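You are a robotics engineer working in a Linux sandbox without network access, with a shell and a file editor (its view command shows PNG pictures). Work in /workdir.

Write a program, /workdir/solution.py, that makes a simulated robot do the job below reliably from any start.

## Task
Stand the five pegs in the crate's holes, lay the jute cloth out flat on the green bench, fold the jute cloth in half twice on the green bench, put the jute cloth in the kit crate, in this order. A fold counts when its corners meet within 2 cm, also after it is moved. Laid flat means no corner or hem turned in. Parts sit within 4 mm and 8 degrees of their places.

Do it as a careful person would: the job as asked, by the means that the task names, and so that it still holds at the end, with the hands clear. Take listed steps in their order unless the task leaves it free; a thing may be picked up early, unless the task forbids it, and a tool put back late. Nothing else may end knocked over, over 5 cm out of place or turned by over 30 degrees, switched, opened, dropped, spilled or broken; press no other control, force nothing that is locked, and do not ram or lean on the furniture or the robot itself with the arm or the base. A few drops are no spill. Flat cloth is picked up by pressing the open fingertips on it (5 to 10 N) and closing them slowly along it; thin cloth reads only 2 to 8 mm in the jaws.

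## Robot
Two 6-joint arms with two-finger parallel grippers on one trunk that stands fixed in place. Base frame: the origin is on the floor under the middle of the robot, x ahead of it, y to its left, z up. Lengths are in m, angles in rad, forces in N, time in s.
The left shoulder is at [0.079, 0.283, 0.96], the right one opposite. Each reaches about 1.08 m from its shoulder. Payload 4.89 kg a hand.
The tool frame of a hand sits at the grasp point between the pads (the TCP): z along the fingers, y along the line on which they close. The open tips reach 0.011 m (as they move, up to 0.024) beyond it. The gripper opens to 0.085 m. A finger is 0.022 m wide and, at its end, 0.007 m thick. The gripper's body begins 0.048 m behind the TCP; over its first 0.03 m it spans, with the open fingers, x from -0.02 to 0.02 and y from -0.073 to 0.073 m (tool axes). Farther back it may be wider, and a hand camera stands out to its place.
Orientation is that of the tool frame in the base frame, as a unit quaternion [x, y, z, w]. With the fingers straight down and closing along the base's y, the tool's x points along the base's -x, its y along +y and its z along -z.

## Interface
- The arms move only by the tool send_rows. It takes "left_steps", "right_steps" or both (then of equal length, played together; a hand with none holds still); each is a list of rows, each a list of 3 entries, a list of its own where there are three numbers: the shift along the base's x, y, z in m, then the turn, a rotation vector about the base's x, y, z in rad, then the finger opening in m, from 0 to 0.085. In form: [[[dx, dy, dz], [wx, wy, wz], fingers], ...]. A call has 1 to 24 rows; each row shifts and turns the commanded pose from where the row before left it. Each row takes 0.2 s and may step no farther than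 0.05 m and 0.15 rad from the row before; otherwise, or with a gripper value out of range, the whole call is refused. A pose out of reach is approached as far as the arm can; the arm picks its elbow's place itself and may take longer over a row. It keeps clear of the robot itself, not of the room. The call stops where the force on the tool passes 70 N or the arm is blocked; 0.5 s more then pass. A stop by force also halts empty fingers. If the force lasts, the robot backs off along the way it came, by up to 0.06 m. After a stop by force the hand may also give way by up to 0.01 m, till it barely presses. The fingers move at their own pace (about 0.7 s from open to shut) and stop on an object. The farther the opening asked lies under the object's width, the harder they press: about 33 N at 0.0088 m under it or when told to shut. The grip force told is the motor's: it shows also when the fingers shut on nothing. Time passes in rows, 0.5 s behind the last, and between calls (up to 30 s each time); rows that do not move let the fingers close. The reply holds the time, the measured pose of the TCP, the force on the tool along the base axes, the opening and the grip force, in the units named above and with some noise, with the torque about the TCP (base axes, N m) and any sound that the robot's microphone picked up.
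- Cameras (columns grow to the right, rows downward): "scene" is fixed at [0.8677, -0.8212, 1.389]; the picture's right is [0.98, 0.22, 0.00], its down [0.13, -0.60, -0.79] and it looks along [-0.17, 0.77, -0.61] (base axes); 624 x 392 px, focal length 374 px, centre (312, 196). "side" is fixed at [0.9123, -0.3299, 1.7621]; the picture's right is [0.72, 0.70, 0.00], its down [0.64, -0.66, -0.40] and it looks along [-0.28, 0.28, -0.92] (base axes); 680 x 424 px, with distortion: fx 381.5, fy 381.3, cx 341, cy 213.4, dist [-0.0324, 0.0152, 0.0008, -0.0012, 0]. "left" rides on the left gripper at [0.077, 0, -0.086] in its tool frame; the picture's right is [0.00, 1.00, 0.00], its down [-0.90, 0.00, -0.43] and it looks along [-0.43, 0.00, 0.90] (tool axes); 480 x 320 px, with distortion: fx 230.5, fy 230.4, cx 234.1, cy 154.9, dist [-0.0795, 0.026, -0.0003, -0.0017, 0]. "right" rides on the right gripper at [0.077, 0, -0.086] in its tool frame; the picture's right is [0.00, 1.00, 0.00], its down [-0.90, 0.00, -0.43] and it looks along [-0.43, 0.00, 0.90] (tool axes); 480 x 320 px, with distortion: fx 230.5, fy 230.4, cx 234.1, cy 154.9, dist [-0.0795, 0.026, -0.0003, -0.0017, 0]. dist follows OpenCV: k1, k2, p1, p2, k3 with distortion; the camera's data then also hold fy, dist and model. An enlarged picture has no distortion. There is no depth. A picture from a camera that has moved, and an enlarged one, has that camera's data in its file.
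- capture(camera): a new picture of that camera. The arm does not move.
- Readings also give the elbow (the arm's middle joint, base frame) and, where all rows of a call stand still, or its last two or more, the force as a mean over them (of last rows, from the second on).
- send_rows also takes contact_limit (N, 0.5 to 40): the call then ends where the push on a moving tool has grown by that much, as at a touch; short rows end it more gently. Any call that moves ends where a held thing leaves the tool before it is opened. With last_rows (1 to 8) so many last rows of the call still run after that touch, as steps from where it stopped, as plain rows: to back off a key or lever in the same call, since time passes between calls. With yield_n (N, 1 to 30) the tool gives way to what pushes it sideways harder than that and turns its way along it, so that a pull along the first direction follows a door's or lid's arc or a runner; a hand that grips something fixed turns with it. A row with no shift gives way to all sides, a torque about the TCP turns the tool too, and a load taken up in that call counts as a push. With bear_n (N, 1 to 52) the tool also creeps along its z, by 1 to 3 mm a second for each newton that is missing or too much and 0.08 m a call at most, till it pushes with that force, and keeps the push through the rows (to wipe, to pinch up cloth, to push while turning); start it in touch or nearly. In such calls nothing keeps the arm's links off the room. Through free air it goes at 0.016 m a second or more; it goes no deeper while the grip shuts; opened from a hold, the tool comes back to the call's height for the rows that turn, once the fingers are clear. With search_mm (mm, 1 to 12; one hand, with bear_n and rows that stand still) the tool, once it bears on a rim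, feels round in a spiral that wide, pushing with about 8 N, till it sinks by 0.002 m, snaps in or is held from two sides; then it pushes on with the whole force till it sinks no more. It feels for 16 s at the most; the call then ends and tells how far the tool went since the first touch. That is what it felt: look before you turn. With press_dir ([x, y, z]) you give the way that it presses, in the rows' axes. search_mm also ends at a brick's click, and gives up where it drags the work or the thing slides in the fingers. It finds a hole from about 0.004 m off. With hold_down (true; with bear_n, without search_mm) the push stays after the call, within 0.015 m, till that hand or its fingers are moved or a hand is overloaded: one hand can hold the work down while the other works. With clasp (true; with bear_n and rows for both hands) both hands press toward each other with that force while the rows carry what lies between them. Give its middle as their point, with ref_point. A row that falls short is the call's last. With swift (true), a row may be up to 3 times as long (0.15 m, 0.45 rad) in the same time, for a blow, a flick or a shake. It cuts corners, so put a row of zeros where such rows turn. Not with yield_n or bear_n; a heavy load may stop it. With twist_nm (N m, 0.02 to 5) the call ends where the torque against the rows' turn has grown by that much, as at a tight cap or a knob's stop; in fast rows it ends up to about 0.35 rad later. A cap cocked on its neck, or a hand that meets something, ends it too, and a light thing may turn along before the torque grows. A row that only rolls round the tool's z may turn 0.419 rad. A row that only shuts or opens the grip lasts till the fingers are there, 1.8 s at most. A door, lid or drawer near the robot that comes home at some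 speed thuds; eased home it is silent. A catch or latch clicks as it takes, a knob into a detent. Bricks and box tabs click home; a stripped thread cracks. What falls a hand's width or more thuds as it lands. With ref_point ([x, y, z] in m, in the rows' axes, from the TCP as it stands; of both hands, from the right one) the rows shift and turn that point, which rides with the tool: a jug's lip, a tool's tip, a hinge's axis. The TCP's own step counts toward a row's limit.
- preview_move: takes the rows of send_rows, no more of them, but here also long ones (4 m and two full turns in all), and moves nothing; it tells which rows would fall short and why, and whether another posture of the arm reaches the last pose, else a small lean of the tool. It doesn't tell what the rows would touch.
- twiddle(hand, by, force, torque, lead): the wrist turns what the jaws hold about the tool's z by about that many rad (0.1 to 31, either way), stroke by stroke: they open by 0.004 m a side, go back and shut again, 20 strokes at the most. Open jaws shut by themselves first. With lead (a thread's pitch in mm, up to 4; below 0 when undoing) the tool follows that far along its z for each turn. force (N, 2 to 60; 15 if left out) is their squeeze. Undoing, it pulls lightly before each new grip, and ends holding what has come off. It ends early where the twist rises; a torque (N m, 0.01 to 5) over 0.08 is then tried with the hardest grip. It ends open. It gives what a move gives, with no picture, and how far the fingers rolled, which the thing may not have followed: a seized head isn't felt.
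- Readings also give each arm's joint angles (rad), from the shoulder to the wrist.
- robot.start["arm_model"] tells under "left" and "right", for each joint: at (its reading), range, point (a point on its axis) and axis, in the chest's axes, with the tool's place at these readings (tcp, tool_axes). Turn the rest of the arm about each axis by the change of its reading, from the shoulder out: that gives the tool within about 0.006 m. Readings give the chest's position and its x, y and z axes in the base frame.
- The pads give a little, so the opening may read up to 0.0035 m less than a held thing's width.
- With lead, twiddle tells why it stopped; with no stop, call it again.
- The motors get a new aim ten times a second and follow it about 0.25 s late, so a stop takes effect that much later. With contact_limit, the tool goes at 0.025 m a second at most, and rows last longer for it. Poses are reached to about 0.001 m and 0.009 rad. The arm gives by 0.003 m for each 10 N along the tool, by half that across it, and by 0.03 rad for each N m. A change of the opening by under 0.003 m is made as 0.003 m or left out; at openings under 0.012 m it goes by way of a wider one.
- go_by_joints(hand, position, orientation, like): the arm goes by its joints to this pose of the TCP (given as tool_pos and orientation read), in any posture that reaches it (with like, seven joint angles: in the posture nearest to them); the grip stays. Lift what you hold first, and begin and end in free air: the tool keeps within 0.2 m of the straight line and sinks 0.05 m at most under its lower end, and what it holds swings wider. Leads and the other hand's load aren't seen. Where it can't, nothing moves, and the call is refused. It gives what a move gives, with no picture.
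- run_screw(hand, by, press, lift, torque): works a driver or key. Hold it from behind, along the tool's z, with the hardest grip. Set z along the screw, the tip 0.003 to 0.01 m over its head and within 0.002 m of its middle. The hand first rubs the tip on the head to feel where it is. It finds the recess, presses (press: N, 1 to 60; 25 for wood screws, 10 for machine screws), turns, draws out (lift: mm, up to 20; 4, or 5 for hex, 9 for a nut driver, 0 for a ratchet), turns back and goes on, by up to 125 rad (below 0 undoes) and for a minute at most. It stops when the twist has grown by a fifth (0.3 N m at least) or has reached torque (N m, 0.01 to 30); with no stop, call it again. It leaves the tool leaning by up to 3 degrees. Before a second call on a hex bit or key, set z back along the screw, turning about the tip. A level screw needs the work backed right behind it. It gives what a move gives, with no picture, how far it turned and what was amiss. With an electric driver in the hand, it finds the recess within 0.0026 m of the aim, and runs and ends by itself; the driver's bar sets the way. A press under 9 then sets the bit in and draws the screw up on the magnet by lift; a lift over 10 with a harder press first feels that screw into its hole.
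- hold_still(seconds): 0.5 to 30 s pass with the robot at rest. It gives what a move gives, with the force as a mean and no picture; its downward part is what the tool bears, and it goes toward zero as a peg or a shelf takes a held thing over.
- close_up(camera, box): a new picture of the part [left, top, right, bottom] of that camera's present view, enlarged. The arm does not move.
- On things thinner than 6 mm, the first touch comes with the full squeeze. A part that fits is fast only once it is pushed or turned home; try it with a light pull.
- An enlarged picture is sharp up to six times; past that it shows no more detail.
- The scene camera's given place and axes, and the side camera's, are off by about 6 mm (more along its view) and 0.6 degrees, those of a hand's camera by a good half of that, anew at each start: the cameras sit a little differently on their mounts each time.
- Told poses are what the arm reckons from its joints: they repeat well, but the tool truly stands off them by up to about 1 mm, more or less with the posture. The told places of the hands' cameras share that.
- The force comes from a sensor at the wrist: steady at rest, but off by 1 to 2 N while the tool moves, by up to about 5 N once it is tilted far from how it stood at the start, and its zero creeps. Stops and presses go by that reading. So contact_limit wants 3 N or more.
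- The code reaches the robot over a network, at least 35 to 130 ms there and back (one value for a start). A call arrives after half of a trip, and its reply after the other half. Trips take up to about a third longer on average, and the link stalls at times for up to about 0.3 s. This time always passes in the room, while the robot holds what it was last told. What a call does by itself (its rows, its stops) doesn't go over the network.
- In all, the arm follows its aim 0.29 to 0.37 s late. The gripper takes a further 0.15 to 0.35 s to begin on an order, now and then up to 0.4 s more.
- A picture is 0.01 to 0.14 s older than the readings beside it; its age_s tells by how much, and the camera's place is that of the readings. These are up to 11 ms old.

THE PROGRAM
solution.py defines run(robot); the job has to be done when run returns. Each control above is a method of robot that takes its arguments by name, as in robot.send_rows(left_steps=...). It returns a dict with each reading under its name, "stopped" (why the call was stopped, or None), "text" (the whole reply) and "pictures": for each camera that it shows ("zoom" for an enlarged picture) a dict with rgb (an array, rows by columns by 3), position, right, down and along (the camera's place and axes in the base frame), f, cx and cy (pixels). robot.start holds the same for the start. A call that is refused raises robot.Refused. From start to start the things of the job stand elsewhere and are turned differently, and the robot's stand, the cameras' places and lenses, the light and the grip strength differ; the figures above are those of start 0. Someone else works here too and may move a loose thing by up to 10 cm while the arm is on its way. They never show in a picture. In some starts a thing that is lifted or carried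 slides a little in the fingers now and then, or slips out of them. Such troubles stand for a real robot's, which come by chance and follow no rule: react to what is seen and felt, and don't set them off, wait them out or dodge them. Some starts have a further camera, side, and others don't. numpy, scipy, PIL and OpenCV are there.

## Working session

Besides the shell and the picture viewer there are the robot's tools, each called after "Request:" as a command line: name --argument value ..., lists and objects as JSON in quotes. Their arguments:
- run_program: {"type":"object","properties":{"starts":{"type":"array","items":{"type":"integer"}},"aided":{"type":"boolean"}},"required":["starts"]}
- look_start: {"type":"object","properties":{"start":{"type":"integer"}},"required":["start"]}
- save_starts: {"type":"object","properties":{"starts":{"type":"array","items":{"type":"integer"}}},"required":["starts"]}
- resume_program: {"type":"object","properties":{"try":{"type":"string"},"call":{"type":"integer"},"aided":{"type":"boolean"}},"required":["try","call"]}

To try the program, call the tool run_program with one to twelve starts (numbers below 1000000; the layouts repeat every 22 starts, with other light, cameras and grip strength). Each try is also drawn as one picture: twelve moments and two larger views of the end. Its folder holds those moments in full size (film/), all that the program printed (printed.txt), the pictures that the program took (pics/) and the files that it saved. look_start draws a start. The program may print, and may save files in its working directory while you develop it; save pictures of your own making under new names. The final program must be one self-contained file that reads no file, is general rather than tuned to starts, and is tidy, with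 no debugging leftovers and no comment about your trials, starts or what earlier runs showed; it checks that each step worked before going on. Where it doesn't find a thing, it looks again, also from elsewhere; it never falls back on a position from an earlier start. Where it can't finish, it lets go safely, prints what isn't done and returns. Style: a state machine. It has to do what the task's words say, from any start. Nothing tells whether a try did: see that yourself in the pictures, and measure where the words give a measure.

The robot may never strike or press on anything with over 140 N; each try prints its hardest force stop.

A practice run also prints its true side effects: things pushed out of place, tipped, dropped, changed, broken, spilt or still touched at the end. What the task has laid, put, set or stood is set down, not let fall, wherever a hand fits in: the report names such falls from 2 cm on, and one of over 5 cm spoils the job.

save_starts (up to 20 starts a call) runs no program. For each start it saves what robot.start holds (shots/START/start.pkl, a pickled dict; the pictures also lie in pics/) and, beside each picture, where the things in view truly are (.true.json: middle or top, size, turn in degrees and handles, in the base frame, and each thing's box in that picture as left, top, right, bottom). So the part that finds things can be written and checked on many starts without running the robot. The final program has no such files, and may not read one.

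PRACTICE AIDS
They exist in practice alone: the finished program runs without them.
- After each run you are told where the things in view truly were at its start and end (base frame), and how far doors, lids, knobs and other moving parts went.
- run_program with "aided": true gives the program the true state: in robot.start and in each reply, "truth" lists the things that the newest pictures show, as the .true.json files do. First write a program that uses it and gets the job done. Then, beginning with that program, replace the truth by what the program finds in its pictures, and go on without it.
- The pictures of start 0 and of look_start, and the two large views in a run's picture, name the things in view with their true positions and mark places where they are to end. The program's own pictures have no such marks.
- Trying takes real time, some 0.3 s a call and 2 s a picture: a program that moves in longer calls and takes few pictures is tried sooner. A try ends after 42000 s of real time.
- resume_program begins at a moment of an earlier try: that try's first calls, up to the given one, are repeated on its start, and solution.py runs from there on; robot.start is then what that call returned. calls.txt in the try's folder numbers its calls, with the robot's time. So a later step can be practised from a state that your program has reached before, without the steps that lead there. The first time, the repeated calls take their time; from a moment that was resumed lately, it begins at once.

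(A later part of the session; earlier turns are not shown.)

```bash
        wide = (along < along.min() + 0.03) & (np.abs(across) > 0.007)
        if 0.06 < np.ptp(along) < 0.14 and wide.any():
            pegs.append(np.array([spots[wide].mean(0), spots[along > along.max() - 0.002].mean(0)]))
    return pegs


def fit_peg(guess, slack, head_rays=(), tip_rays=(), tip_level=None):
    """Head and tip of a peg from rays to them; slack tells how far each may be from the guess."""
    def misfit(values):
        peg = values.reshape(2, 3)
        terms = [((peg - guess) / np.reshape(slack, (2, 1))).ravel(), [(distance(*peg) - PEG_SPAN) / 0.001]]
        for end, rays in zip(peg, (head_rays, tip_rays)):
            terms += [np.cross(end - origin, way) / 0.0005 for origin, way in rays]
        if tip_level is not None:
            terms.append([(peg[1, 2] - tip_level) / 0.0002])
        return np.concatenate(terms)

    return optimize.least_squares(misfit, np.ravel(guess), x_scale=0.001).x.reshape(2, 3)


class Crate:
    """The crate, placed by the row of holes in its near rail (from right to left)."""

    def __init__(self, holes):
        self.holes = holes
        self.rail = holes.mean(0)
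        self.across = unit(holes[-1] - holes[0])
        self.along = np.cross(self.across, Z)
        self.middle = self.rail + self.along * (CRATE_LENGTH - RAIL_WIDTH) / 2
        self.floor = at(self.middle + self.along * (RAIL_WIDTH - CRATE_WALL) / 2, self.rail[2] - HOLE_DEPTH)
        self.left = self.middle[1] + (abs(self.along[1]) * CRATE_LENGTH + abs(self.across[1]) * CRATE_WIDTH) / 2

    def covers(self, points, margin):
        offset = points - self.middle
        return ((np.abs(offset @ self.along) < CRATE_LENGTH / 2 + margin)
                & (np.abs(offset @ self.across) < CRATE_WIDTH / 2 + margin))


def find_cloth(views, middle, crate):
    """The points that the cloth covers on the bench round middle, and those that the peg block covers."""
    points = level_grid(middle, 0.33, 0.42)
    cloth = block = np.zeros(points.shape[:2], bool)
    for view in views:
        colours = view.colours(points)
        dark = morph(morph(is_dark_wood(colours), cv2.MORPH_CLOSE, 3), cv2.MORPH_OPEN, 14)
        cloth = cloth | is_brown(colours) & ~morph(dark, cv2.MORPH_DILATE, 8)
        block = block | dark
    beside = ~crate.covers(points, 0.008)
    parts = regions(morph(cloth & beside, cv2.MORPH_OPEN, 3))
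    if not parts or len(parts[0][0]) < 8000:
        raise Setback("the cloth is not in sight")
    return points[parts[0]], points[block & beside]


def corner(points, a, b):
    """The corner of a patch whose two edges there face the ways a and b."""
    near = points[distance(points, points[np.argmax(points @ (a + b))]) < 0.022]
    return a * (near @ a).max() + b * (near @ b).max() + Z * near[0, 2]


def near_hem(cloth):
    """The two ends of the cloth's longest straight edge that faces the robot."""
    hull = cv2.approxPolyDP(cv2.convexHull(cloth[:, :2].astype(np.float32)), 0.008, True)[:, 0]
    edges = np.roll(hull, -1, 0) - hull
    across = -unit(at(edges[np.argmin(edges[:, 1])], 0))
    return {hand: corner(cloth, np.cross(Z, across), SIDE[hand] * across) for hand in HANDS}


def far_corners(cloth):
    return {hand: corner(cloth, X, SIDE[hand] * Y) for hand in HANDS}

E
cat > src/d_arms.py <<'E'

# ---------------------------------------------------------------- moving

Pose = namedtuple("Pose", "pos rot gap", defaults=(None, None, None))  # what is left out stays as it is


def upright(yaw):
    """Fingers straight down; at yaw 0 they close along y and the camera is on the robot's side."""
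    return Rotation.from_euler("z", yaw) * Rotation.from_quat([0, 1, 0, 0])


def lean(rot, toward, angle):
    """rot with the fingers swung toward a level direction."""
    return Rotation.from_rotvec(np.cross(unit(toward), Z) * angle) * rot


def pitched(toward, angle):
    """Fingers swung toward a level direction, closing across it, with the camera beneath them."""
    return lean(upright(heading(toward)), toward, angle)


def edgewise(side, pitch=0.0):
    """Fingers swung forward, closing in the plane of that swing; side +1 has the camera on the right."""
    return lean(upright(side * np.pi / 2), X, pitch)


def tip_reach(gap):
    """How far the fingertips stand beyond the TCP."""
    return np.interp(gap, (0.02, 0.04, 0.06, FULL_GAP), (0.024, 0.022, 0.0185, 0.011))


def by_tips(tips, rot, gap=None):
    return Pose(tips - rot.apply(Z) * tip_reach(gap or 0), rot, gap)


def shifted(pose, shift):
    return pose._replace(pos=pose.pos + shift)


class Arms:
    """Both arms: their latest readings, their cameras, and moves along straight legs."""

    def __init__(self, robot):
        self.robot = robot
        self.reply = robot.start
        self.asked = dict.fromkeys(HANDS, FULL_GAP)
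        self.loaded = set()
        self.cameras = {}
        chest = np.array(robot.start["chest position"])
        self.shoulder = {hand: chest + robot.start["arm_model"][hand]["point"][0] for hand in HANDS}

    def pos(self, hand):
        return np.array(self.reply[hand + "_tool_pos"])

    def rot(self, hand):
        return Rotation.from_quat(self.reply[hand + "_orientation"])

    def gap(self, hand):
        return self.reply[hand + "_finger_gap"]

    def tips(self, hand):
        return self.pos(hand) + self.rot(hand).apply(Z) * tip_reach(self.gap(hand))

    def to_tool(self, hand, points):
        return self.rot(hand).inv().apply(points - self.pos(hand))

    def to_base(self, hand, points):
        return self.pos(hand) + self.rot(hand).apply(points)

    def holds(self, hand):
        return self.asked[hand] == 0 and self.gap(hand) > 0.0007

    def outward(self, hand, point):
        return unit(at(point - self.shoulder[hand], 0))

    def reaches(self, hand, pose):
        fingers = pose.rot.apply(Z)
        wrist = pose.pos - HAND_LENGTH * fingers - self.shoulder[hand]
        out = np.sqrt(max(wrist[0] ** 2 + wrist[1] ** 2 - WRIST_OFFSET ** 2, 0))
        plane = heading(wrist) + SIDE[hand] * np.arctan2(WRIST_OFFSET, out)
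        pitch = np.arctan2(fingers @ (np.cos(plane), np.sin(plane), 0), -fingers[2])
        return np.hypot(out - WRIST_LINK * np.cos(pitch), wrist[2] - WRIST_LINK * np.sin(pitch)) < ARM_LENGTH

    def reaching(self, hand, tips, rot, gap=None, toward=X):
        """The pose with the fingertips there, leaning as much further as the arm's length asks."""
        for angle in np.arange(0, 0.91, 0.05):
            pose = by_tips(np.asarray(tips), lean(rot, toward, angle), gap)
            if self.reaches(hand, pose):
                break
        return pose

    def capture(self, hand):
        return self.robot.capture(camera=hand)["pictures"][hand]

    def look(self, hand):
        view = View(self.capture(hand), *self.cameras[hand])
        if self.asked[hand] == FULL_GAP:
            view.hide_fingers(self.pos(hand), self.rot(hand))
        return view

    def rows(self, paths, steps):
        """The rows of each hand from where it stands, and the leg that each row belongs to."""
        now = {hand: Pose(self.pos(hand), self.rot(hand), self.asked[hand]) for hand in paths}
        rows, legs = {hand: [] for hand in paths}, []
        for leg, step in enumerate(steps):
            changes = {}
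            for hand, path in paths.items():
                goal = Pose(*(old if new is None else new for new, old in zip(path[leg], now[hand])))
                changes[hand] = goal.pos - now[hand].pos, (goal.rot * now[hand].rot.inv()).as_rotvec()
                now[hand] = goal
            count = max(int(max(np.linalg.norm(shift) / step, np.linalg.norm(turn) / 0.14)) + 1
                        for shift, turn in changes.values())
            for hand, (shift, turn) in changes.items():
                rows[hand] += [[(shift / count).tolist(), (turn / count).tolist(), float(now[hand].gap)]] * count
            legs += [leg] * count
        return rows, legs

    def follow(self, paths, step=0.045, **options):
        """Takes the hands through their poses in time with each other; step is the way per row, or one for each leg.

        Returns whether a contact_limit ended the move.
        """
        steps = np.broadcast_to(step, len(next(iter(paths.values()))))
        rows, legs = self.rows(paths, steps)
        for first in range(0, len(legs), 24):
            sent = {hand: rows[hand][first:first + 24] for hand in paths}
            self.reply = self.robot.send_rows(**{hand + "_steps": sent[hand] for hand in paths}, **options)
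            stopped, text = self.reply["stopped"], self.reply["text"]
            cut = re.search(r"stopped in row (\d+)", text)
            row = min(first + int(cut[1]) if cut else first + 24, len(legs)) - 1
            self.asked.update({hand: rows[hand][row][2] for hand in paths})
            self.loaded -= {hand for hand in paths if self.asked[hand] > 0}
            for hand in self.loaded:
                if not self.holds(hand):
                    raise Setback(f"the {hand} hand lost its hold")
            if "out of reach" in text:
                raise Setback("a place is out of reach")
            if stopped and "left the tool" in stopped and not options and len(legs) > row + 1:
                return self.follow({hand: self.rest_of(path, legs[row]) for hand, path in paths.items()},
                                   steps[legs[row]:])
            if stopped and "contact_limit" in options:
                return True
            if stopped:
                raise Setback(stopped)
        return False

    @staticmethod
    def rest_of(path, leg):
        """The path from that leg on, its first pose filled in from the earlier ones."""
        filled = (next((value for value in reversed(values) if value is not None), None)
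                  for values in zip(*path[:leg + 1]))
        return [Pose(*filled), *path[leg + 1:]]

    def move(self, step=0.045, **goals):
        """Takes the hands straight to their poses and lets them settle."""
        self.follow({hand: [goal, Pose()] for hand, goal in goals.items()}, step)

    def feel(self, hand, goal, step, force):
        """Moves gently; returns whether the hand, or what it holds, met something on the way."""
        return self.follow({hand: [goal]}, step, contact_limit=force)

    def confirm_grip(self, hand, least, most):
        if not least < self.gap(hand) < most:
            raise Setback(f"the {hand} hand did not get hold")
        self.loaded.add(hand)

E
cat > src/e_pegs.py <<'E'

# ---------------------------------------------------------------- the job

class Job:
    """A state machine: each state is a method that does one step and returns the next state."""

    def __init__(self, robot):
        self.arms = Arms(robot)
        self.top = self.front = self.crate = None  # the bench's height, its front edge's x, the crate
        self.free = []  # numbers of the empty holes
        self.block_spot = None  # where standing pegs were last seen
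        self.target = None  # the peg to take next: its head, or head and tip of a fallen one
        self.peg = None  # head and tip of the held peg in the tool frame
        self.lane = None  # y of the middle of the free bench between crate and block
        self.cloth = None  # the points that the cloth covered at the last look
        self.folds = None  # how often the cloth has been folded since it lay flat
        self.visits = Counter()
        self.todo = ["stand the pegs in the crate", "lay the cloth flat", "fold it once", "fold it twice",
                     "put it in the crate"]

    # ---- getting to know the place

    def survey(self):
        self.calibrate()
        self.find_crate()
        self.front = self.crate.rail[0] - 0.08
        for _ in range(4):
            camera = np.array([self.front + 0.03, self.crate.left, self.top])
            self.arms.move(right=Pose(camera + (0.04, 0, 0.2), lean(upright(0), X, -0.35)))
            edge = find_front(self.arms.look("right"), camera)
            if edge is not None and 0 < camera[0] - edge < 0.07:
                self.front = edge
                return self.choose_peg
            self.front = self.front - 0.1 if edge is None else edge
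        raise Setback("the bench's front edge is not in sight")

    def calibrate(self):
        """Learns how each hand's camera sits and how the bench looks in it, from three pictures."""
        arms, shots = self.arms, {hand: [] for hand in HANDS}
        height = max(arms.pos(hand)[2] for hand in HANDS)
        for x, y in ((0.66, 0.36), (0.74, 0.3), (0.68, 0.26)):
            arms.move(**{hand: Pose(np.array([x, SIDE[hand] * y, height]), upright(0), FULL_GAP) for hand in HANDS})
            for hand in HANDS:
                shots[hand].append((arms.capture(hand), arms.pos(hand), arms.rot(hand)))
        for hand in HANDS:
            arms.cameras[hand] = (np.median([mount_error(*shot) for shot in shots[hand]], axis=0),
                                  bench_green([shot[0] for shot in shots[hand]]))

    def find_crate(self):
        """Finds the empty holes; the height of their rail, and so of the bench, follows from their spacing."""
        arms = self.arms
        height = arms.pos("right")[2]
        for x, y in ((0.68, -0.26), (0.68, -0.48), (0.8, -0.36), (0.58, -0.36), (0.72, -0.1)):
            arms.move(right=arms.reaching("right", (x, y, height), upright(0), FULL_GAP))
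            holes = self.measure_row(0.35)
            if holes is not None:
                arms.move(right=self.over_rail(holes.mean(0)))
                holes = self.measure_row(arms.look("right").pos[2] - holes[0, 2])
            if holes is not None:
                self.crate, self.top = Crate(holes), holes[0, 2] - RAIL_HEIGHT
                return
        raise Setback("the crate is not in sight")

    def measure_row(self, depth):
        view = self.arms.look("right")
        row = find_row(find_holes(view, view.pos + (0.1, 0, -depth), 0.2, 0.35), 0.35, 0.003)
        if row is None:
            return None
        return view.pos + (row - view.pos) * HOLE_PITCH / distance(row[0], row[1])

    def over_rail(self, rail):
        return self.arms.reaching("right", rail + (0.04, 0, 0.19), upright(0),
                                  None if self.arms.holds("right") else FULL_GAP)

    def read_crate(self):
        """Looks where the crate stands now and which of its holes are empty."""
        rail = self.crate.rail
        for shift in (0 * X, 0.06 * Z - 0.04 * X, 0.06 * Z + 0.08 * Y, 0.06 * Z - 0.08 * Y):
            self.arms.move(right=self.over_rail(rail + shift))
            view = self.arms.look("right")
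            holes = find_holes(view, rail, 0.2, 0.3)
            heads = [at(head, rail[2]) for head in find_heads(view, at(rail, self.top + HEAD_HEIGHT), 0.2, 0.3)]
            row = find_row(holes + heads, 0.07, 0.009)
            if row is not None:
                break
        else:
            raise Setback("the crate is not in sight")
        seen = [nearest(holes, place, 0.009) for place in row]
        self.free = [k for k, hole in enumerate(seen) if hole is not None]
        if distance(row, self.crate.holes).max() > 0.009:
            self.crate = Crate(row)
        if self.free:
            self.crate = Crate(self.crate.holes + np.mean([seen[k] - self.crate.holes[k] for k in self.free], axis=0))

    # ---- pegs

    def meeting_point(self):
        """Where a peg's head is while it changes hands."""
        return np.array([self.front + 0.15, self.crate.left + 0.25, self.top + 0.16])

    def choose_peg(self):
        self.read_crate()
        if not self.free:
            self.todo = self.todo[1:] if len(self.todo) == 5 else self.todo
            return self.judge_cloth
        meeting = self.meeting_point()
        spots = [meeting + (dx, dy, 0) for dx, dy in ((0, 0.28), (0.15, 0.28), (0, 0.45), (0.1, 0.12))]
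        for spot in ([] if self.block_spot is None else [self.block_spot]) + spots:
            self.arms.move(left=self.arms.reaching("left", at(spot, self.top + 0.3), upright(0), FULL_GAP))
            heads = find_heads(self.arms.look("left"), at(spot, self.top + HEAD_HEIGHT), 0.25, 0.25)
            heads = [head for head in heads if not self.crate.covers(head, 0.02)]
            if heads:
                self.block_spot = np.mean(heads, axis=0)
                self.target = min(heads, key=lambda head: distance(head, meeting))
                return self.draw_peg
        return self.find_fallen

    def draw_peg(self):
        arms, head = self.arms, self.target
        for _ in range(3):
            outward = arms.outward("left", head)
            rot = arms.reaching("left", head + 0.06 * Z, pitched(outward, HEAD_PITCH), toward=outward).rot
            arms.move(left=Pose(head - 0.07 * rot.apply(Z), rot, 0.045))
            seen = nearest(find_heads(arms.look("left"), head, 0.15, 0.15), head, 0.15)
            if seen is None:
                raise Setback("the peg is no longer there")
            moved, head = distance(seen, head), seen
            if moved < 0.008:
                break
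            arms.move(left=Pose(arms.pos("left") + 0.02 * Z))
        self.take_head("left", np.array([head, head - PEG_SPAN * Z]), Pose(head - 0.009 * rot.apply(Z), rot))
        arms.move(0.02, left=Pose(arms.pos("left") + 0.055 * Z))
        return self.pass_peg

    def take_head(self, hand, peg, grip):
        if self.arms.feel(hand, grip, 0.01, 8):
            raise Setback("something is in the way of the fingers")
        self.arms.follow({hand: [Pose(gap=0)]})
        self.arms.confirm_grip(hand, 0.02, 0.027)
        self.peg = self.arms.to_tool(hand, peg) * (1, 0, 1)

    def peg_pitch(self):
        """The angle between the held peg and the fingers."""
        axis = self.peg[1] - self.peg[0]
        return np.arctan2(axis[0], axis[2])

    def pass_peg(self):
        arms, head = self.arms, self.meeting_point()
        rot = pitched(-Y, min(self.peg_pitch(), (self.peg_pitch() + SHAFT_PITCH) / 2))
        offer = Pose(head - rot.apply(self.peg[0]), rot)
        peg = offer.pos + rot.apply(self.peg)
        ready = shifted(self.shaft_grip(peg), 0.02 * Z - 0.09 * Y)
        arms.follow({"left": [offer, Pose(), Pose()], "right": [shifted(ready, 0.08 * Z), ready, Pose()]})
        peg = arms.to_base("left", self.peg)
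        rays = [ray for ray in (find_tip(arms.look(hand), peg) for hand in HANDS) if ray is not None]
        peg = fit_peg(peg, (0.002, 0.008), tip_rays=rays)
        if arms.feel("right", self.shaft_grip(peg), 0.02, 8):
            raise Setback("the right hand met the peg")
        arms.follow({"right": [Pose(gap=0)]})
        arms.confirm_grip("right", 0.006, 0.012)
        self.peg = arms.to_tool("right", peg) * (1, 0, 1)
        arms.follow({"left": [Pose(gap=0.045)]})
        arms.move(left=Pose(arms.pos("left") - 0.06 * rot.apply(Z) + 0.02 * Z))
        return self.set_peg

    @staticmethod
    def shaft_grip(peg):
        axis = unit(peg[1] - peg[0])
        rot = pitched(Y, SHAFT_PITCH + np.arctan2(axis[1], -axis[2]))
        return Pose(peg[0] + SHAFT_GRIP * axis - 0.012 * rot.apply(Z), rot, 0.035)

    def peg_over(self, point):
        """The right hand's pose that has its peg upright with the tip at point."""
        rot = pitched(self.crate.along, self.peg_pitch())
        return Pose(point - rot.apply(self.peg[1]), rot)

    def see_peg(self, view, tip_level=None):
        peg = self.arms.to_base("right", self.peg)
        ray = find_tip(view, peg)
        if ray is None:
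            raise Setback("the peg's tip is not where it should be")
        self.peg = self.arms.to_tool("right", fit_peg(peg, (0.003, 0.005), tip_rays=[ray], tip_level=tip_level))

    def set_peg(self):
        """Rests the tip on the rail beside the hole, where one picture shows exactly how far off it is, then sets it."""
        arms, crate = self.arms, self.crate
        hole = crate.holes[self.free[0]]
        between_pegs = self.free != list(range(self.free[0], PEG_COUNT))
        entry = hole - 0.06 * crate.along if between_pegs else hole + 0.09 * crate.across
        arms.move(right=self.peg_over(entry + 0.025 * Z))
        for within in (0.012, 0.005):
            view = arms.look("right")
            self.see_peg(view)
            hole = nearest(find_holes(view, hole, 0.04, 0.04), hole, within)
            if hole is None:
                raise Setback("the hole is no longer there")
            beside = hole + 0.013 * crate.along * (-1 if between_pegs else 0) + 0.013 * crate.across * (not between_pegs)
            arms.move(0.025, right=self.peg_over(beside + 0.012 * Z))
        if not arms.feel("right", self.peg_over(beside - 0.008 * Z), 0.002, 4):
            raise Setback("the peg did not meet the rail")
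        for _ in range(3):
            self.see_peg(arms.look("right"), hole[2])
            arms.follow({"right": [Pose(arms.pos("right") + 0.004 * Z), self.peg_over(hole + 0.004 * Z), Pose()]}, 0.01)
            arms.feel("right", self.peg_over(hole - (HOLE_DEPTH + 0.003) * Z), 0.004, 5)
            if arms.to_base("right", self.peg[1])[2] < hole[2] - HOLE_DEPTH + 0.006:
                break
        else:
            raise Setback("the peg does not go into the hole")
        arms.follow({"right": [Pose(gap=0.03)]})
        back = arms.pos("right") - 0.05 * crate.along + 0.02 * Z
        arms.follow({"right": [Pose(back), Pose(back + 0.1 * Z)]}, (0.02, 0.045))
        return self.choose_peg

    def find_fallen(self):
        raise Setback("no peg is in sight")

E
cat > src/f_cloth.py <<'E'
    # ---- cloth

    def see_cloth(self, height=0.27):
        """Looks at the cloth with one hand over each side of the lane."""
        arms = self.arms
        lane = self.crate.left + 0.25 if self.lane is None else self.lane
        middle = np.array([self.front + 0.25, lane, self.top + 0.002])
        arms.move(**{hand: arms.reaching(hand, middle + (-0.17, SIDE[hand] * 0.17, height), lean(upright(0), X, -0.15),
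                                         FULL_GAP) for hand in HANDS})
        self.cloth, block = find_cloth([arms.look(hand) for hand in HANDS], middle, self.crate)
        block = block[(block[:, 0] > self.front + 0.01) & (block[:, 1] > self.cloth[:, 1].mean() + 0.1)]
        if self.lane is None:
            least = self.crate.left + CLOTH_WIDTH / 2 + 0.05
            most = block[:, 1].min(initial=np.inf) - CLOTH_WIDTH / 2 - 0.025
            self.lane = np.clip(0, least, most) if least < most else (least + most) / 2
        return near_hem(self.cloth)

    def judge_cloth(self):
        near = self.see_cloth()
        far = far_corners(self.cloth)
        lengths = [distance(near[hand], far[hand]) for hand in HANDS]
        widths = [distance(*ends.values()) for ends in (near, far)]
        self.sizes = lengths + widths
        shapes = ((CLOTH_LENGTH, CLOTH_WIDTH), (CLOTH_LENGTH / 2, CLOTH_WIDTH), (CLOTH_LENGTH / 2, CLOTH_WIDTH / 2))
        for folds, (length, width) in enumerate(shapes[:1 + (self.folds or 0)]):
            if np.allclose(lengths, length, atol=0.025) and np.allclose(widths, width, atol=0.025):
                self.folds = folds
                if self.cloth[:, 0].min() < self.front - 0.002:
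                    return self.draw_onto_bench
                self.todo = self.todo[folds - 3:]
                return (self.fold_once, self.fold_twice, self.stow)[folds]
        self.folds = None
        return self.spread

    def slide(self, strokes, rots, gap=0.0):
        """Presses the fingertips on the cloth and takes it along; strokes holds each hand's start and end."""
        arms = self.arms
        poses = {hand: by_tips(at(strokes[hand][0], self.top + 0.009), rots[hand], gap) for hand in strokes}
        arms.follow({hand: [shifted(pose, 0.05 * Z), pose] for hand, pose in poses.items()}, (0.045, 0.02))
        arms.follow({hand: [Pose()] * 6 + [Pose(arms.pos(hand) + at(end - start, 0)), Pose()]
                     for hand, (start, end) in strokes.items()}, 0.015, bear_n=6)
        arms.follow({hand: [Pose(arms.pos(hand) + 0.05 * Z)] for hand in strokes}, 0.02)

    def draw_onto_bench(self):
        arms, far = self.arms, far_corners(self.cloth)
        shift = X * (self.front + 0.012 - self.cloth[:, 0].min())
        if self.folds == 2:
            spot = at((self.cloth[:, 0].min() + 0.14, self.cloth[:, 1].mean() - 0.02), self.top)
            self.slide({"right": (spot, spot + shift)}, {"right": upright(0)}, FULL_GAP)
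            return self.judge_cloth
        spots = {hand: far[hand] - (0.04, SIDE[hand] * 0.03, 0) for hand in HANDS}
        rots = {hand: edgewise(SIDE[hand], 0.4) for hand in HANDS}
        while not all(arms.reaches(hand, by_tips(spots[hand] + shift + 0.05 * Z, rots[hand])) for hand in HANDS):
            spots = {hand: spot - 0.01 * X for hand, spot in spots.items()}
        self.slide({hand: (spot, spot + shift) for hand, spot in spots.items()}, rots)
        return self.judge_cloth

    def overhang_hem(self):
        """Slides the near hem over the bench's edge, square and in the lane; returns its corners."""
        hem = near_hem(self.cloth)
        for _ in range(3):
            width = distance(*hem.values())
            if abs(width - CLOTH_WIDTH) > 0.035:
                raise Setback("the cloth's near hem does not lie free")
            across = unit(hem["left"] - hem["right"])
            inward = np.cross(across, Z) * (OVERHANG + 0.012)
            self.slide({hand: (hem[hand] + inward - SIDE[hand] * 0.025 * across,
                               at((self.front + 0.012, self.lane + SIDE[hand] * (width / 2 - 0.025)), self.top))
                        for hand in HANDS},
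                       {hand: lean(edgewise(SIDE[hand]), SIDE[hand] * Y, 0.1) for hand in HANDS})
            hem = self.see_cloth(0.2)
            if all(abs(self.front - end[0] - OVERHANG) < 0.009 for end in hem.values()):
                return hem
        raise Setback("the cloth does not slide over the bench's edge")

    def take_overhang(self, ys, sides=SIDE):
        """Brings a finger up under the overhanging cloth and closes the other one down on it."""
        def jaw(hand, x, z, gap):
            rot = edgewise(sides[hand], EDGE_PITCH)
            lower_tip = np.array([self.front + x, ys[hand], self.top + z])
            return by_tips(lower_tip + gap / 2 * np.array([np.cos(EDGE_PITCH), 0, np.sin(EDGE_PITCH)]), rot, gap)

        way = ((-0.045, 0.03), (-0.045, -0.036), (-0.004, -0.036), (-0.006, -0.003))
        self.arms.follow({hand: [jaw(hand, x, z, 0.06) for x, z in way] for hand in ys}, (0.045, 0.025, 0.015, 0.015))
        gaps = (0.06, 0.048, 0.036, 0.024, 0.013, 0, 0)
        self.arms.follow({hand: [jaw(hand, *way[-1], was)._replace(gap=gap) for was, gap in zip(gaps, gaps[1:])]
                          for hand in ys})
        for hand in ys:
            self.arms.confirm_grip(hand, 0.0007, 0.012)

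    def take_hem(self):
        """Takes the near hem by its corners and hangs the cloth with its lower end over the front edge."""
        hem = self.overhang_hem()
        ys = {hand: hem[hand][1] - SIDE[hand] * HEM_INSET for hand in HANDS}
        self.take_overhang(ys)
        self.carry(ys, [(0, 0.05, EDGE_PITCH - 0.1)], 0.025)
        self.carry(ys, [(0.1, 0.28, 0.45), (0.11, 0.45, 0.05), (-0.05, 0.45, 0), (-0.05, 0.37, 0), (0.05, 0.33, 0)])
        return hem, ys

    def carry(self, ys, way, step=0.045):
        """Moves the held hem; way lists its distance from the front edge, its height and the least pitch."""
        self.arms.follow({hand: [self.arms.reaching(hand, (self.front + x, ys[hand], self.top + z),
                                                    edgewise(SIDE[hand], pitch)) for x, z, pitch in way]
                          for hand in HANDS}, step)

    def spread(self):
        """Drags the hanging cloth over the front edge and lays it down toward the back of the bench."""
        arms = self.arms
        _, ys = self.take_hem()
        end = CLOTH_LENGTH - 0.02
        while not all(arms.reaches(hand, by_tips(np.array([self.front + end + 0.015, ys[hand], self.top + 0.04]),
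                                                 edgewise(SIDE[hand], 0.6))) for hand in HANDS):
            end -= 0.005
        self.carry(ys, [(end - 0.08, 0.08, 0.3), (end, 0.028, 0.5)], (0.045, 0.025))
        arms.follow({hand: [Pose(gap=0.03)] for hand in HANDS})
        self.carry(ys, [(end + 0.03, 0.06, 0.5), (end - 0.1, 0.2, 0.3)], (0.02, 0.045))
        self.folds = 0
        return self.judge_cloth

    def fold_once(self):
        """Lays the lower half of the hanging cloth on the bench and brings the held hem back onto the free one."""
        arms = self.arms
        hem, ys = self.take_hem()
        self.carry(ys, [(0.3, 0.22, 0.3), (0.27, 0.15, 0.2), (0.13, 0.1, 0.25), (0.13, 0.1, 0.25)],
                   (0.035, 0.03, 0.03, 0.03))
        free = {}
        for hand in HANDS:
            points = level_grid(np.array([self.front + 0.02, hem[hand][1], self.top + 0.002]), 0.08, 0.06)
            patches = regions(morph(is_brown(arms.look(hand).colours(points)) & ~self.crate.covers(points, 0.008),
                                    cv2.MORPH_OPEN, 3))
            if not patches:
                raise Setback("the free hem is not in sight")
            free[hand] = corner(points[patches[0]], -X, SIDE[hand] * Y)
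        self.free_hem = free
        across = unit(free["left"] - free["right"])
        inward = np.cross(across, Z)
        paths = {}
        for hand in HANDS:
            spot = free[hand] + inward * (self.front - hem[hand][0]) - SIDE[hand] * HEM_INSET * across
            rot = upright(heading(inward) + SIDE[hand] * np.pi / 2)
            paths[hand] = [by_tips(at(spot + inward * x, self.top + z), lean(rot, inward, pitch))
                           for x, z, pitch in ((0.02, 0.04, 0.6), (0, 0.018, 0.8))]
        arms.follow(paths, (0.03, 0.02))
        arms.follow({hand: [Pose(gap=0.015), Pose(arms.pos(hand) + (-0.035, 0, 0.01)),
                            Pose(arms.pos(hand) + (-0.05, 0, 0.14))] for hand in HANDS}, (0.02, 0.02, 0.045))
        self.folds = 1
        return self.judge_cloth

    def pinch_crease(self, spot):
        """Pinches up both layers at the cloth's left side with the right hand, the inner finger staying put."""
        arms, gaps = self.arms, (0.039, 0.033, 0.026, 0.02, 0.014, 0)
        down = by_tips(at(spot - Y * (gaps[0] / 2 - 0.004), self.top + 0.01), lean(upright(0), -Y, 0.05), gaps[0])
        arms.follow({"right": [shifted(down, 0.1 * Z), shifted(down, 0.04 * Z), down]}, (0.045, 0.045, 0.02))
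        closing = [Pose(arms.pos("right") - Y * (gaps[0] - was) / 2, gap=gap) for was, gap in zip(gaps, gaps[1:])]
        arms.follow({"right": [Pose()] * 5 + closing + [Pose()] * 2}, bear_n=9)
        arms.confirm_grip("right", 0.0007, 0.02)

    def fold_twice(self):
        """Lays the left half on the right one; the left hand rolls over with the two corners that it holds."""
        arms = self.arms
        hem = self.overhang_hem()
        far = far_corners(self.cloth)
        self.take_overhang({"left": hem["left"][1] - HEM_INSET})
        self.pinch_crease(far["left"] - 0.016 * X)
        start = {hand: arms.tips(hand) for hand in HANDS}
        end = {"left": np.array([start["left"][0] + 0.005 + hem["right"][0] - hem["left"][0],
                                 hem["right"][1] + HEM_INSET, self.top + 0.014]),
               "right": np.array([far["right"][0] - 0.012, far["right"][1] + 0.033, self.top + 0.03])}
        rot, paths = arms.rot("left"), {hand: [] for hand in HANDS}
        for part, height, roll in ((0.02, 0.035, 0.1), (0.25, 0.115, 0.3), (0.5, 0.14, 0.5), (0.75, 0.105, 0.7),
                                   (0.93, 0.045, 0.9), (1, None, 1)):
            tips = {hand: start[hand] + part * (end[hand] - start[hand]) for hand in HANDS}
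            if height:
                tips["left"][2] = self.top + height + 0.015 * np.sin(np.pi * part)
                tips["right"][2] = self.top + height
            paths["left"].append(by_tips(tips["left"], rot * Rotation.from_rotvec(Z * np.pi * roll)))
            paths["right"].append(arms.reaching("right", tips["right"], upright(0)))
        arms.follow(paths, 0.03)
        left, right = arms.pos("left"), arms.pos("right")
        arms.follow({"left": [Pose(gap=0.015), Pose(left + (-0.04, 0, 0.012)), Pose(left + (-0.05, 0, 0.08))],
                     "right": [Pose(gap=0.045), Pose(right + (0, -0.02, 0.04)), Pose(right + 0.15 * Z)]},
                    (0.02, 0.02, 0.045))
        arms.move(left=Pose(at((left[0] - 0.02, self.lane + 0.15), self.top + 0.16), pitched(X, 0.8)))
        self.folds = 2
        return self.judge_cloth

    def stow(self):
        """Takes the folded cloth where its four corners meet, hangs it, and lays it down across the crate."""
        arms = self.arms
        for _ in range(3):
            near = corner(self.cloth, -X, -Y)
            spot = near + (0.05, 0.06, 0)
            self.slide({"right": (spot, at((self.front + 0.021, spot[1]), self.top))}, {"right": upright(0)}, FULL_GAP)
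            self.see_cloth(0.2)
            near = corner(self.cloth, -X, -Y)
            if self.front - near[0] > OVERHANG - 0.007:
                break
        else:
            raise Setback("the cloth does not slide over the bench's edge")
        self.read_crate()
        arms.move(right=Pose(near + (-0.03, 0, 0.2), edgewise(1, 0.6)))
        self.take_overhang({"right": near[1] + 0.018}, {"right": 1})
        crate, grip = self.crate, at(arms.tips("right"), self.top)
        size, held = np.array([CLOTH_LENGTH, CLOTH_WIDTH, 0]) / 2, at(grip - near, 0)
        turn = Rotation.from_euler("z", heading(crate.along))
        length, out = np.linalg.norm(size - held), unit(size - held)
        end, lay = crate.floor + turn.apply(held - size / 2 + 0.011 * X), turn.apply(out)

        def poses(origin, way, stations, turn=Rotation.identity()):
            return [arms.reaching("right", origin + way * along + Z * up, turn * edgewise(1, pitch))
                    for along, up, pitch in stations]

        lift = poses(grip, out, ((0, 0.04, 1.06), (0.1, 0.18, 0.52), (0.17, length + 0.03, 0.25),
                                 (0.2, length + 0.07, 0.25)))
        lower = poses(end, lay, ((length + 0.012, length + 0.06, 0.25), (length + 0.012, length + 0.015, 0.25),
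                                 (length - 0.03, length - 0.025, 0.25), (0.09, 0.11, 0.25), (0.02, 0.045, 0),
                                 (0.005, 0.018, 0)), turn)
        arms.follow({"right": lift + lower[:1]}, (0.02, 0.035, 0.035, 0.035, 0.03))
        arms.follow({"right": lower[1:]}, (0.02, 0.02, 0.03, 0.02, 0.02))
        arms.follow({"right": [Pose(gap=0.035), Pose(arms.pos("right") + 0.05 * Z), Pose(arms.pos("right") + 0.18 * Z)]},
                    (0.02, 0.02, 0.045))
        return self.check_crate

    def check_crate(self):
        self.arms.move(right=self.arms.reaching("right", self.crate.floor + (0, 0, 0.25), upright(0), FULL_GAP))
        self.arms.look("right")
        self.todo = []
        return None

E
cat > src/g_run.py <<'E'
    # ---- the machine

    def run(self, state):
        while state:
            try:
                self.visits[state.__name__] += 1
                if self.visits[state.__name__] > 8:
                    break
                state = state()
            except Setback as setback:
                print(f"{state.__name__}: {setback}")
                break
        if self.todo:
            print("Not done:", "; ".join(self.todo))


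def run(robot):
    job = Job(robot)
    job.run(job.survey)
E
cat > dev/wrap.py <<'E'


# ======== dev wrapper
import json as _json
def log(**k):
    with open('log.jsonl','a') as f: f.write(_json.dumps(k,default=lambda o:np.round(o,4).tolist())+'\n')
class Spy:
    def __init__(s,r): s.r=r; s.start=r.start; s.Refused=r.Refused; s.truth=r.start.get('truth',[]); s.clock=r.start['clock']; s.n=0
    def __getattr__(s,name):
        def call(**k):
            rep=getattr(s.r,name)(**k); s.n+=1; s.truth=rep.get('truth',s.truth); s.clock=rep.get('clock',s.clock)
            if name=='send_rows':
                odd=[l for l in rep["text"].split("\n") if not l.startswith(("clock","left_","right_","chest","left joints","right joints","stops so far"))]
                odd=[o for o in odd if 'changed by as much' not in o]
                if odd: log(t=s.clock,n=s.n,odd=odd)
            return rep
        return call
    def things(s,name): return [t for t in s.truth if t['name']==name]
def spied(robot):
    spy=Spy(robot); job=Job(spy); A=job.arms
    def truth():
        c=spy.things('jute cloth'); k=[t for t in spy.things('kit crate') if 'centre' in t]
        return dict(C=c[0]['own_corners'] if c else None,Q=c[0]['corners'] if c else None,open=c[0]['lies_open'] if c else None,crate=[*k[0]['centre'],k[0]['yaw']] if k else None,
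                    pegs=[[*t['centre'],t['tilt']] for t in spy.things('ground peg')])
    def hook(name,extra=None):
        f=getattr(job,name)
        def g(*a,**k):
            try: r=f(*a,**k)
            except Setback as e:
                log(tag=name,t=spy.clock,n=spy.n,setback=str(e),gaps=[A.gap(h) for h in HANDS],**truth()); raise
            log(tag=name,t=spy.clock,n=spy.n,gaps=[A.gap(h) for h in HANDS],**truth(),**(extra(r,*a) if extra else {})); return r
        g.__name__=name; setattr(job,name,g)
    hook('survey',lambda r:dict(top=job.top,front=job.front,holes=job.crate.holes,cams={h:np.r_[c[0],c[1]] for h,c in A.cameras.items()}))
    hook('read_crate',lambda r:dict(holes=job.crate.holes,free=job.free))
    hook('take_head',lambda r,h,p,g:dict(peg=p))
    hook('see_peg',lambda r,v,l=None:dict(peg=A.to_base('right',job.peg),level=l))
    hook('see_cloth',lambda r,*a:dict(near=r,far=far_corners(job.cloth),lane=job.lane,area=len(job.cloth)))
    hook('judge_cloth',lambda r:dict(sizes=job.sizes,next=r.__name__))
    hook('fold_once',lambda r:dict(free=job.free_hem))
    for n in ('choose_peg','draw_peg','pass_peg','set_peg','find_fallen','take_overhang','pinch_crease','spread','fold_twice','stow','check_crate','draw_onto_bench'): hook(n)
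    return job,spy
E
cat > dev/r_all.py <<'E'
def run(robot):
    job,spy=spied(robot); job.run(job.survey)
E
cat > build.sh <<'E'
#!/bin/bash
cd /workdir
if [ -z "$1" ]; then cat src/[a-z]_*.py > solution.py; else cat src/[a-z]_*.py dev/wrap.py dev/$1.py > solution.py; fi
python3 -c "import ast;ast.parse(open('solution.py').read())" && wc -l solution.py
E
chmod +x build.sh; ./build.sh r_all
cat > /tmp/t3.py <<'E'
exec(open('/workdir/dev/h.py').read())
for s in (0,2,5):
    fs=sorted(glob.glob(f'/workdir/runs/017_start{s}/pics/*_right.png'))[2:]
    pics=[load(f[:-4]) for f in fs]; m=mount_error(pics[0],*tool_of(pics[0])); g=bench_green(pics[:3])
    H0=np.array([[0.6765,-0.37+k*0.048,0.78] for k in range(-2,3)])
    for p in pics[:7]+pics[-1:]:
        v=View(p,m,g); t=time.time(); H=find_holes(v,H0[2],0.2,0.35); row=find_row(H,0.35,0.003)
        print(s,len(H),None if row is None else ((row-H0)[[0,4],:2]*1000).ravel(),find_front(v,np.array([0.62,-0.25,0.74])),'%.1f'%(time.time()-t))
    v=View(pics[-1],m,g); r=find_tip(v,np.array([[0.6765,-0.37,0.897],[0.6765,-0.37,0.796]])); print(r[0]+r[1]*(0.7945-r[0][2])/r[1][2]*1, )
for s in range(0,40,3):
    S=start(s); L=layout(s); p=S['pictures']['left']
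    try: v=View(p,mount_error(p,*tool_of(p)),bench_green([p]))
    except Setback: continue
    H=find_heads(v,np.array([0.78,0.28,0.846]),0.25,0.25)
    print(s,[np.round((h-nearest(L['pegs'],h,1))[:2]*1000).tolist() for h in H])
E
python3 /tmp/t3.py
```

```text
1015 solution.py
0 5 [-0.5   0.29  0.04 -0.58] 0.5855000000000001 0.1
0 7 [-1.05  0.48 -0.47 -1.1 ] 0.5715000000000001 0.1
0 5 [ 0.24  0.36  0.84 -0.13] None 0.1
0 6 [-0.06 -0.58  0.25 -1.03] 0.5865000000000002 0.1
0 5 [ 0.34 -0.58  0.96 -1.11] 0.5875000000000001 0.1
0 5 [-0.37 -0.04  0.34 -0.51] 0.5855000000000001 0.1
0 5 [-0.68 -0.3  -0.58 -0.99] 0.5745000000000002 0.1
0 5 [-0.53  0.44 -0.51 -1.56] None 0.1
[ 0.68 -0.37  0.79]
2 5 [ 0.96  0.15  1.05 -0.05] 0.5865000000000002 0.1
2 5 [ 1.32 -0.2   1.23 -0.18] None 0.1
2 5 [ 0.76  0.07  0.94 -0.3 ] None 0.1
2 7 [0.92 0.11 1.04 0.  ] 0.5865000000000002 0.1
2 5 [ 0.99  0.1   1.07 -0.15] 0.5875000000000001 0.1
2 5 [ 0.95 -0.26  1.23 -0.3 ] 0.5865000000000002 0.1
2 5 [ 1.34 -0.24  1.44  0.02] 0.5765000000000002 0.1
2 5 [ 1.44 -0.62  1.44 -0.25] None 0.1
[ 0.68 -0.37  0.79]
5 7 [-0.65  1.36 -1.    0.01] 0.5845000000000002 0.1
5 5 [-1.82  1.88 -2.07  0.17] 0.5715000000000001 0.1
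5 5 [-0.04  1.2  -0.57  0.19] None 0.1
5 5 [-0.46  0.74 -0.96 -0.1 ] 0.5855000000000001 0.1
5 5 [ 0.06  0.66 -0.2  -0.32] None 0.1
5 5 [-0.55  1.37 -0.82  0.95] 0.5845000000000002 0.1
5 5 [-0.8   1.13 -1.32  0.5 ] 0.5735000000000001 0.1
5 5 [-0.99  1.12 -1.4  -1.06] None 0.1
[ 0.68 -0.37  0.79]
0 [[-1.0, -4.0], [-2.0, -4.0], [-3.0, -3.0], [-2.0, -4.0], [-6.0, 0.0]]
3 [[-3.0, -1.0], [-3.0, -2.0], [-2.0, -2.0], [-3.0, -2.0], [-3.0, -1.0]]
6 [[-0.0, -4.0], [-2.0, -3.0], [-1.0, -3.0], [-1.0, -3.0], [-1.0, -2.0]]
9 [[-3.0, -7.0], [0.0, -5.0], [0.0, -5.0], [-1.0, -5.0]]
12 []
15 [[0.0, -2.0], [0.0, -2.0], [-1.0, -2.0], [-0.0, -2.0], [-0.0, -2.0]]
18 [[-0.0, -2.0], [-4.0, -2.0], [-3.0, -2.0], [-3.0, -3.0], [-4.0, -2.0]]
21 []
24 [[0.0, -2.0], [-1.0, -2.0], [5.0, -1.0]]
27 []
30 [[-2.0, -3.0], [-1.0, -1.0], [-1.0, -2.0], [-1.0, -2.0], [-1.0, -1.0]]
33 [[-2.0, -0.0], [-4.0, -1.0], [-1.0, -2.0], [-3.0, -2.0], [-1.0, -0.0]]
36 []
39 [[-3.0, -4.0], [-4.0, -1.0], [-5.0, -3.0], [-6.0, -5.0], [-7.0, -6.0]]
```

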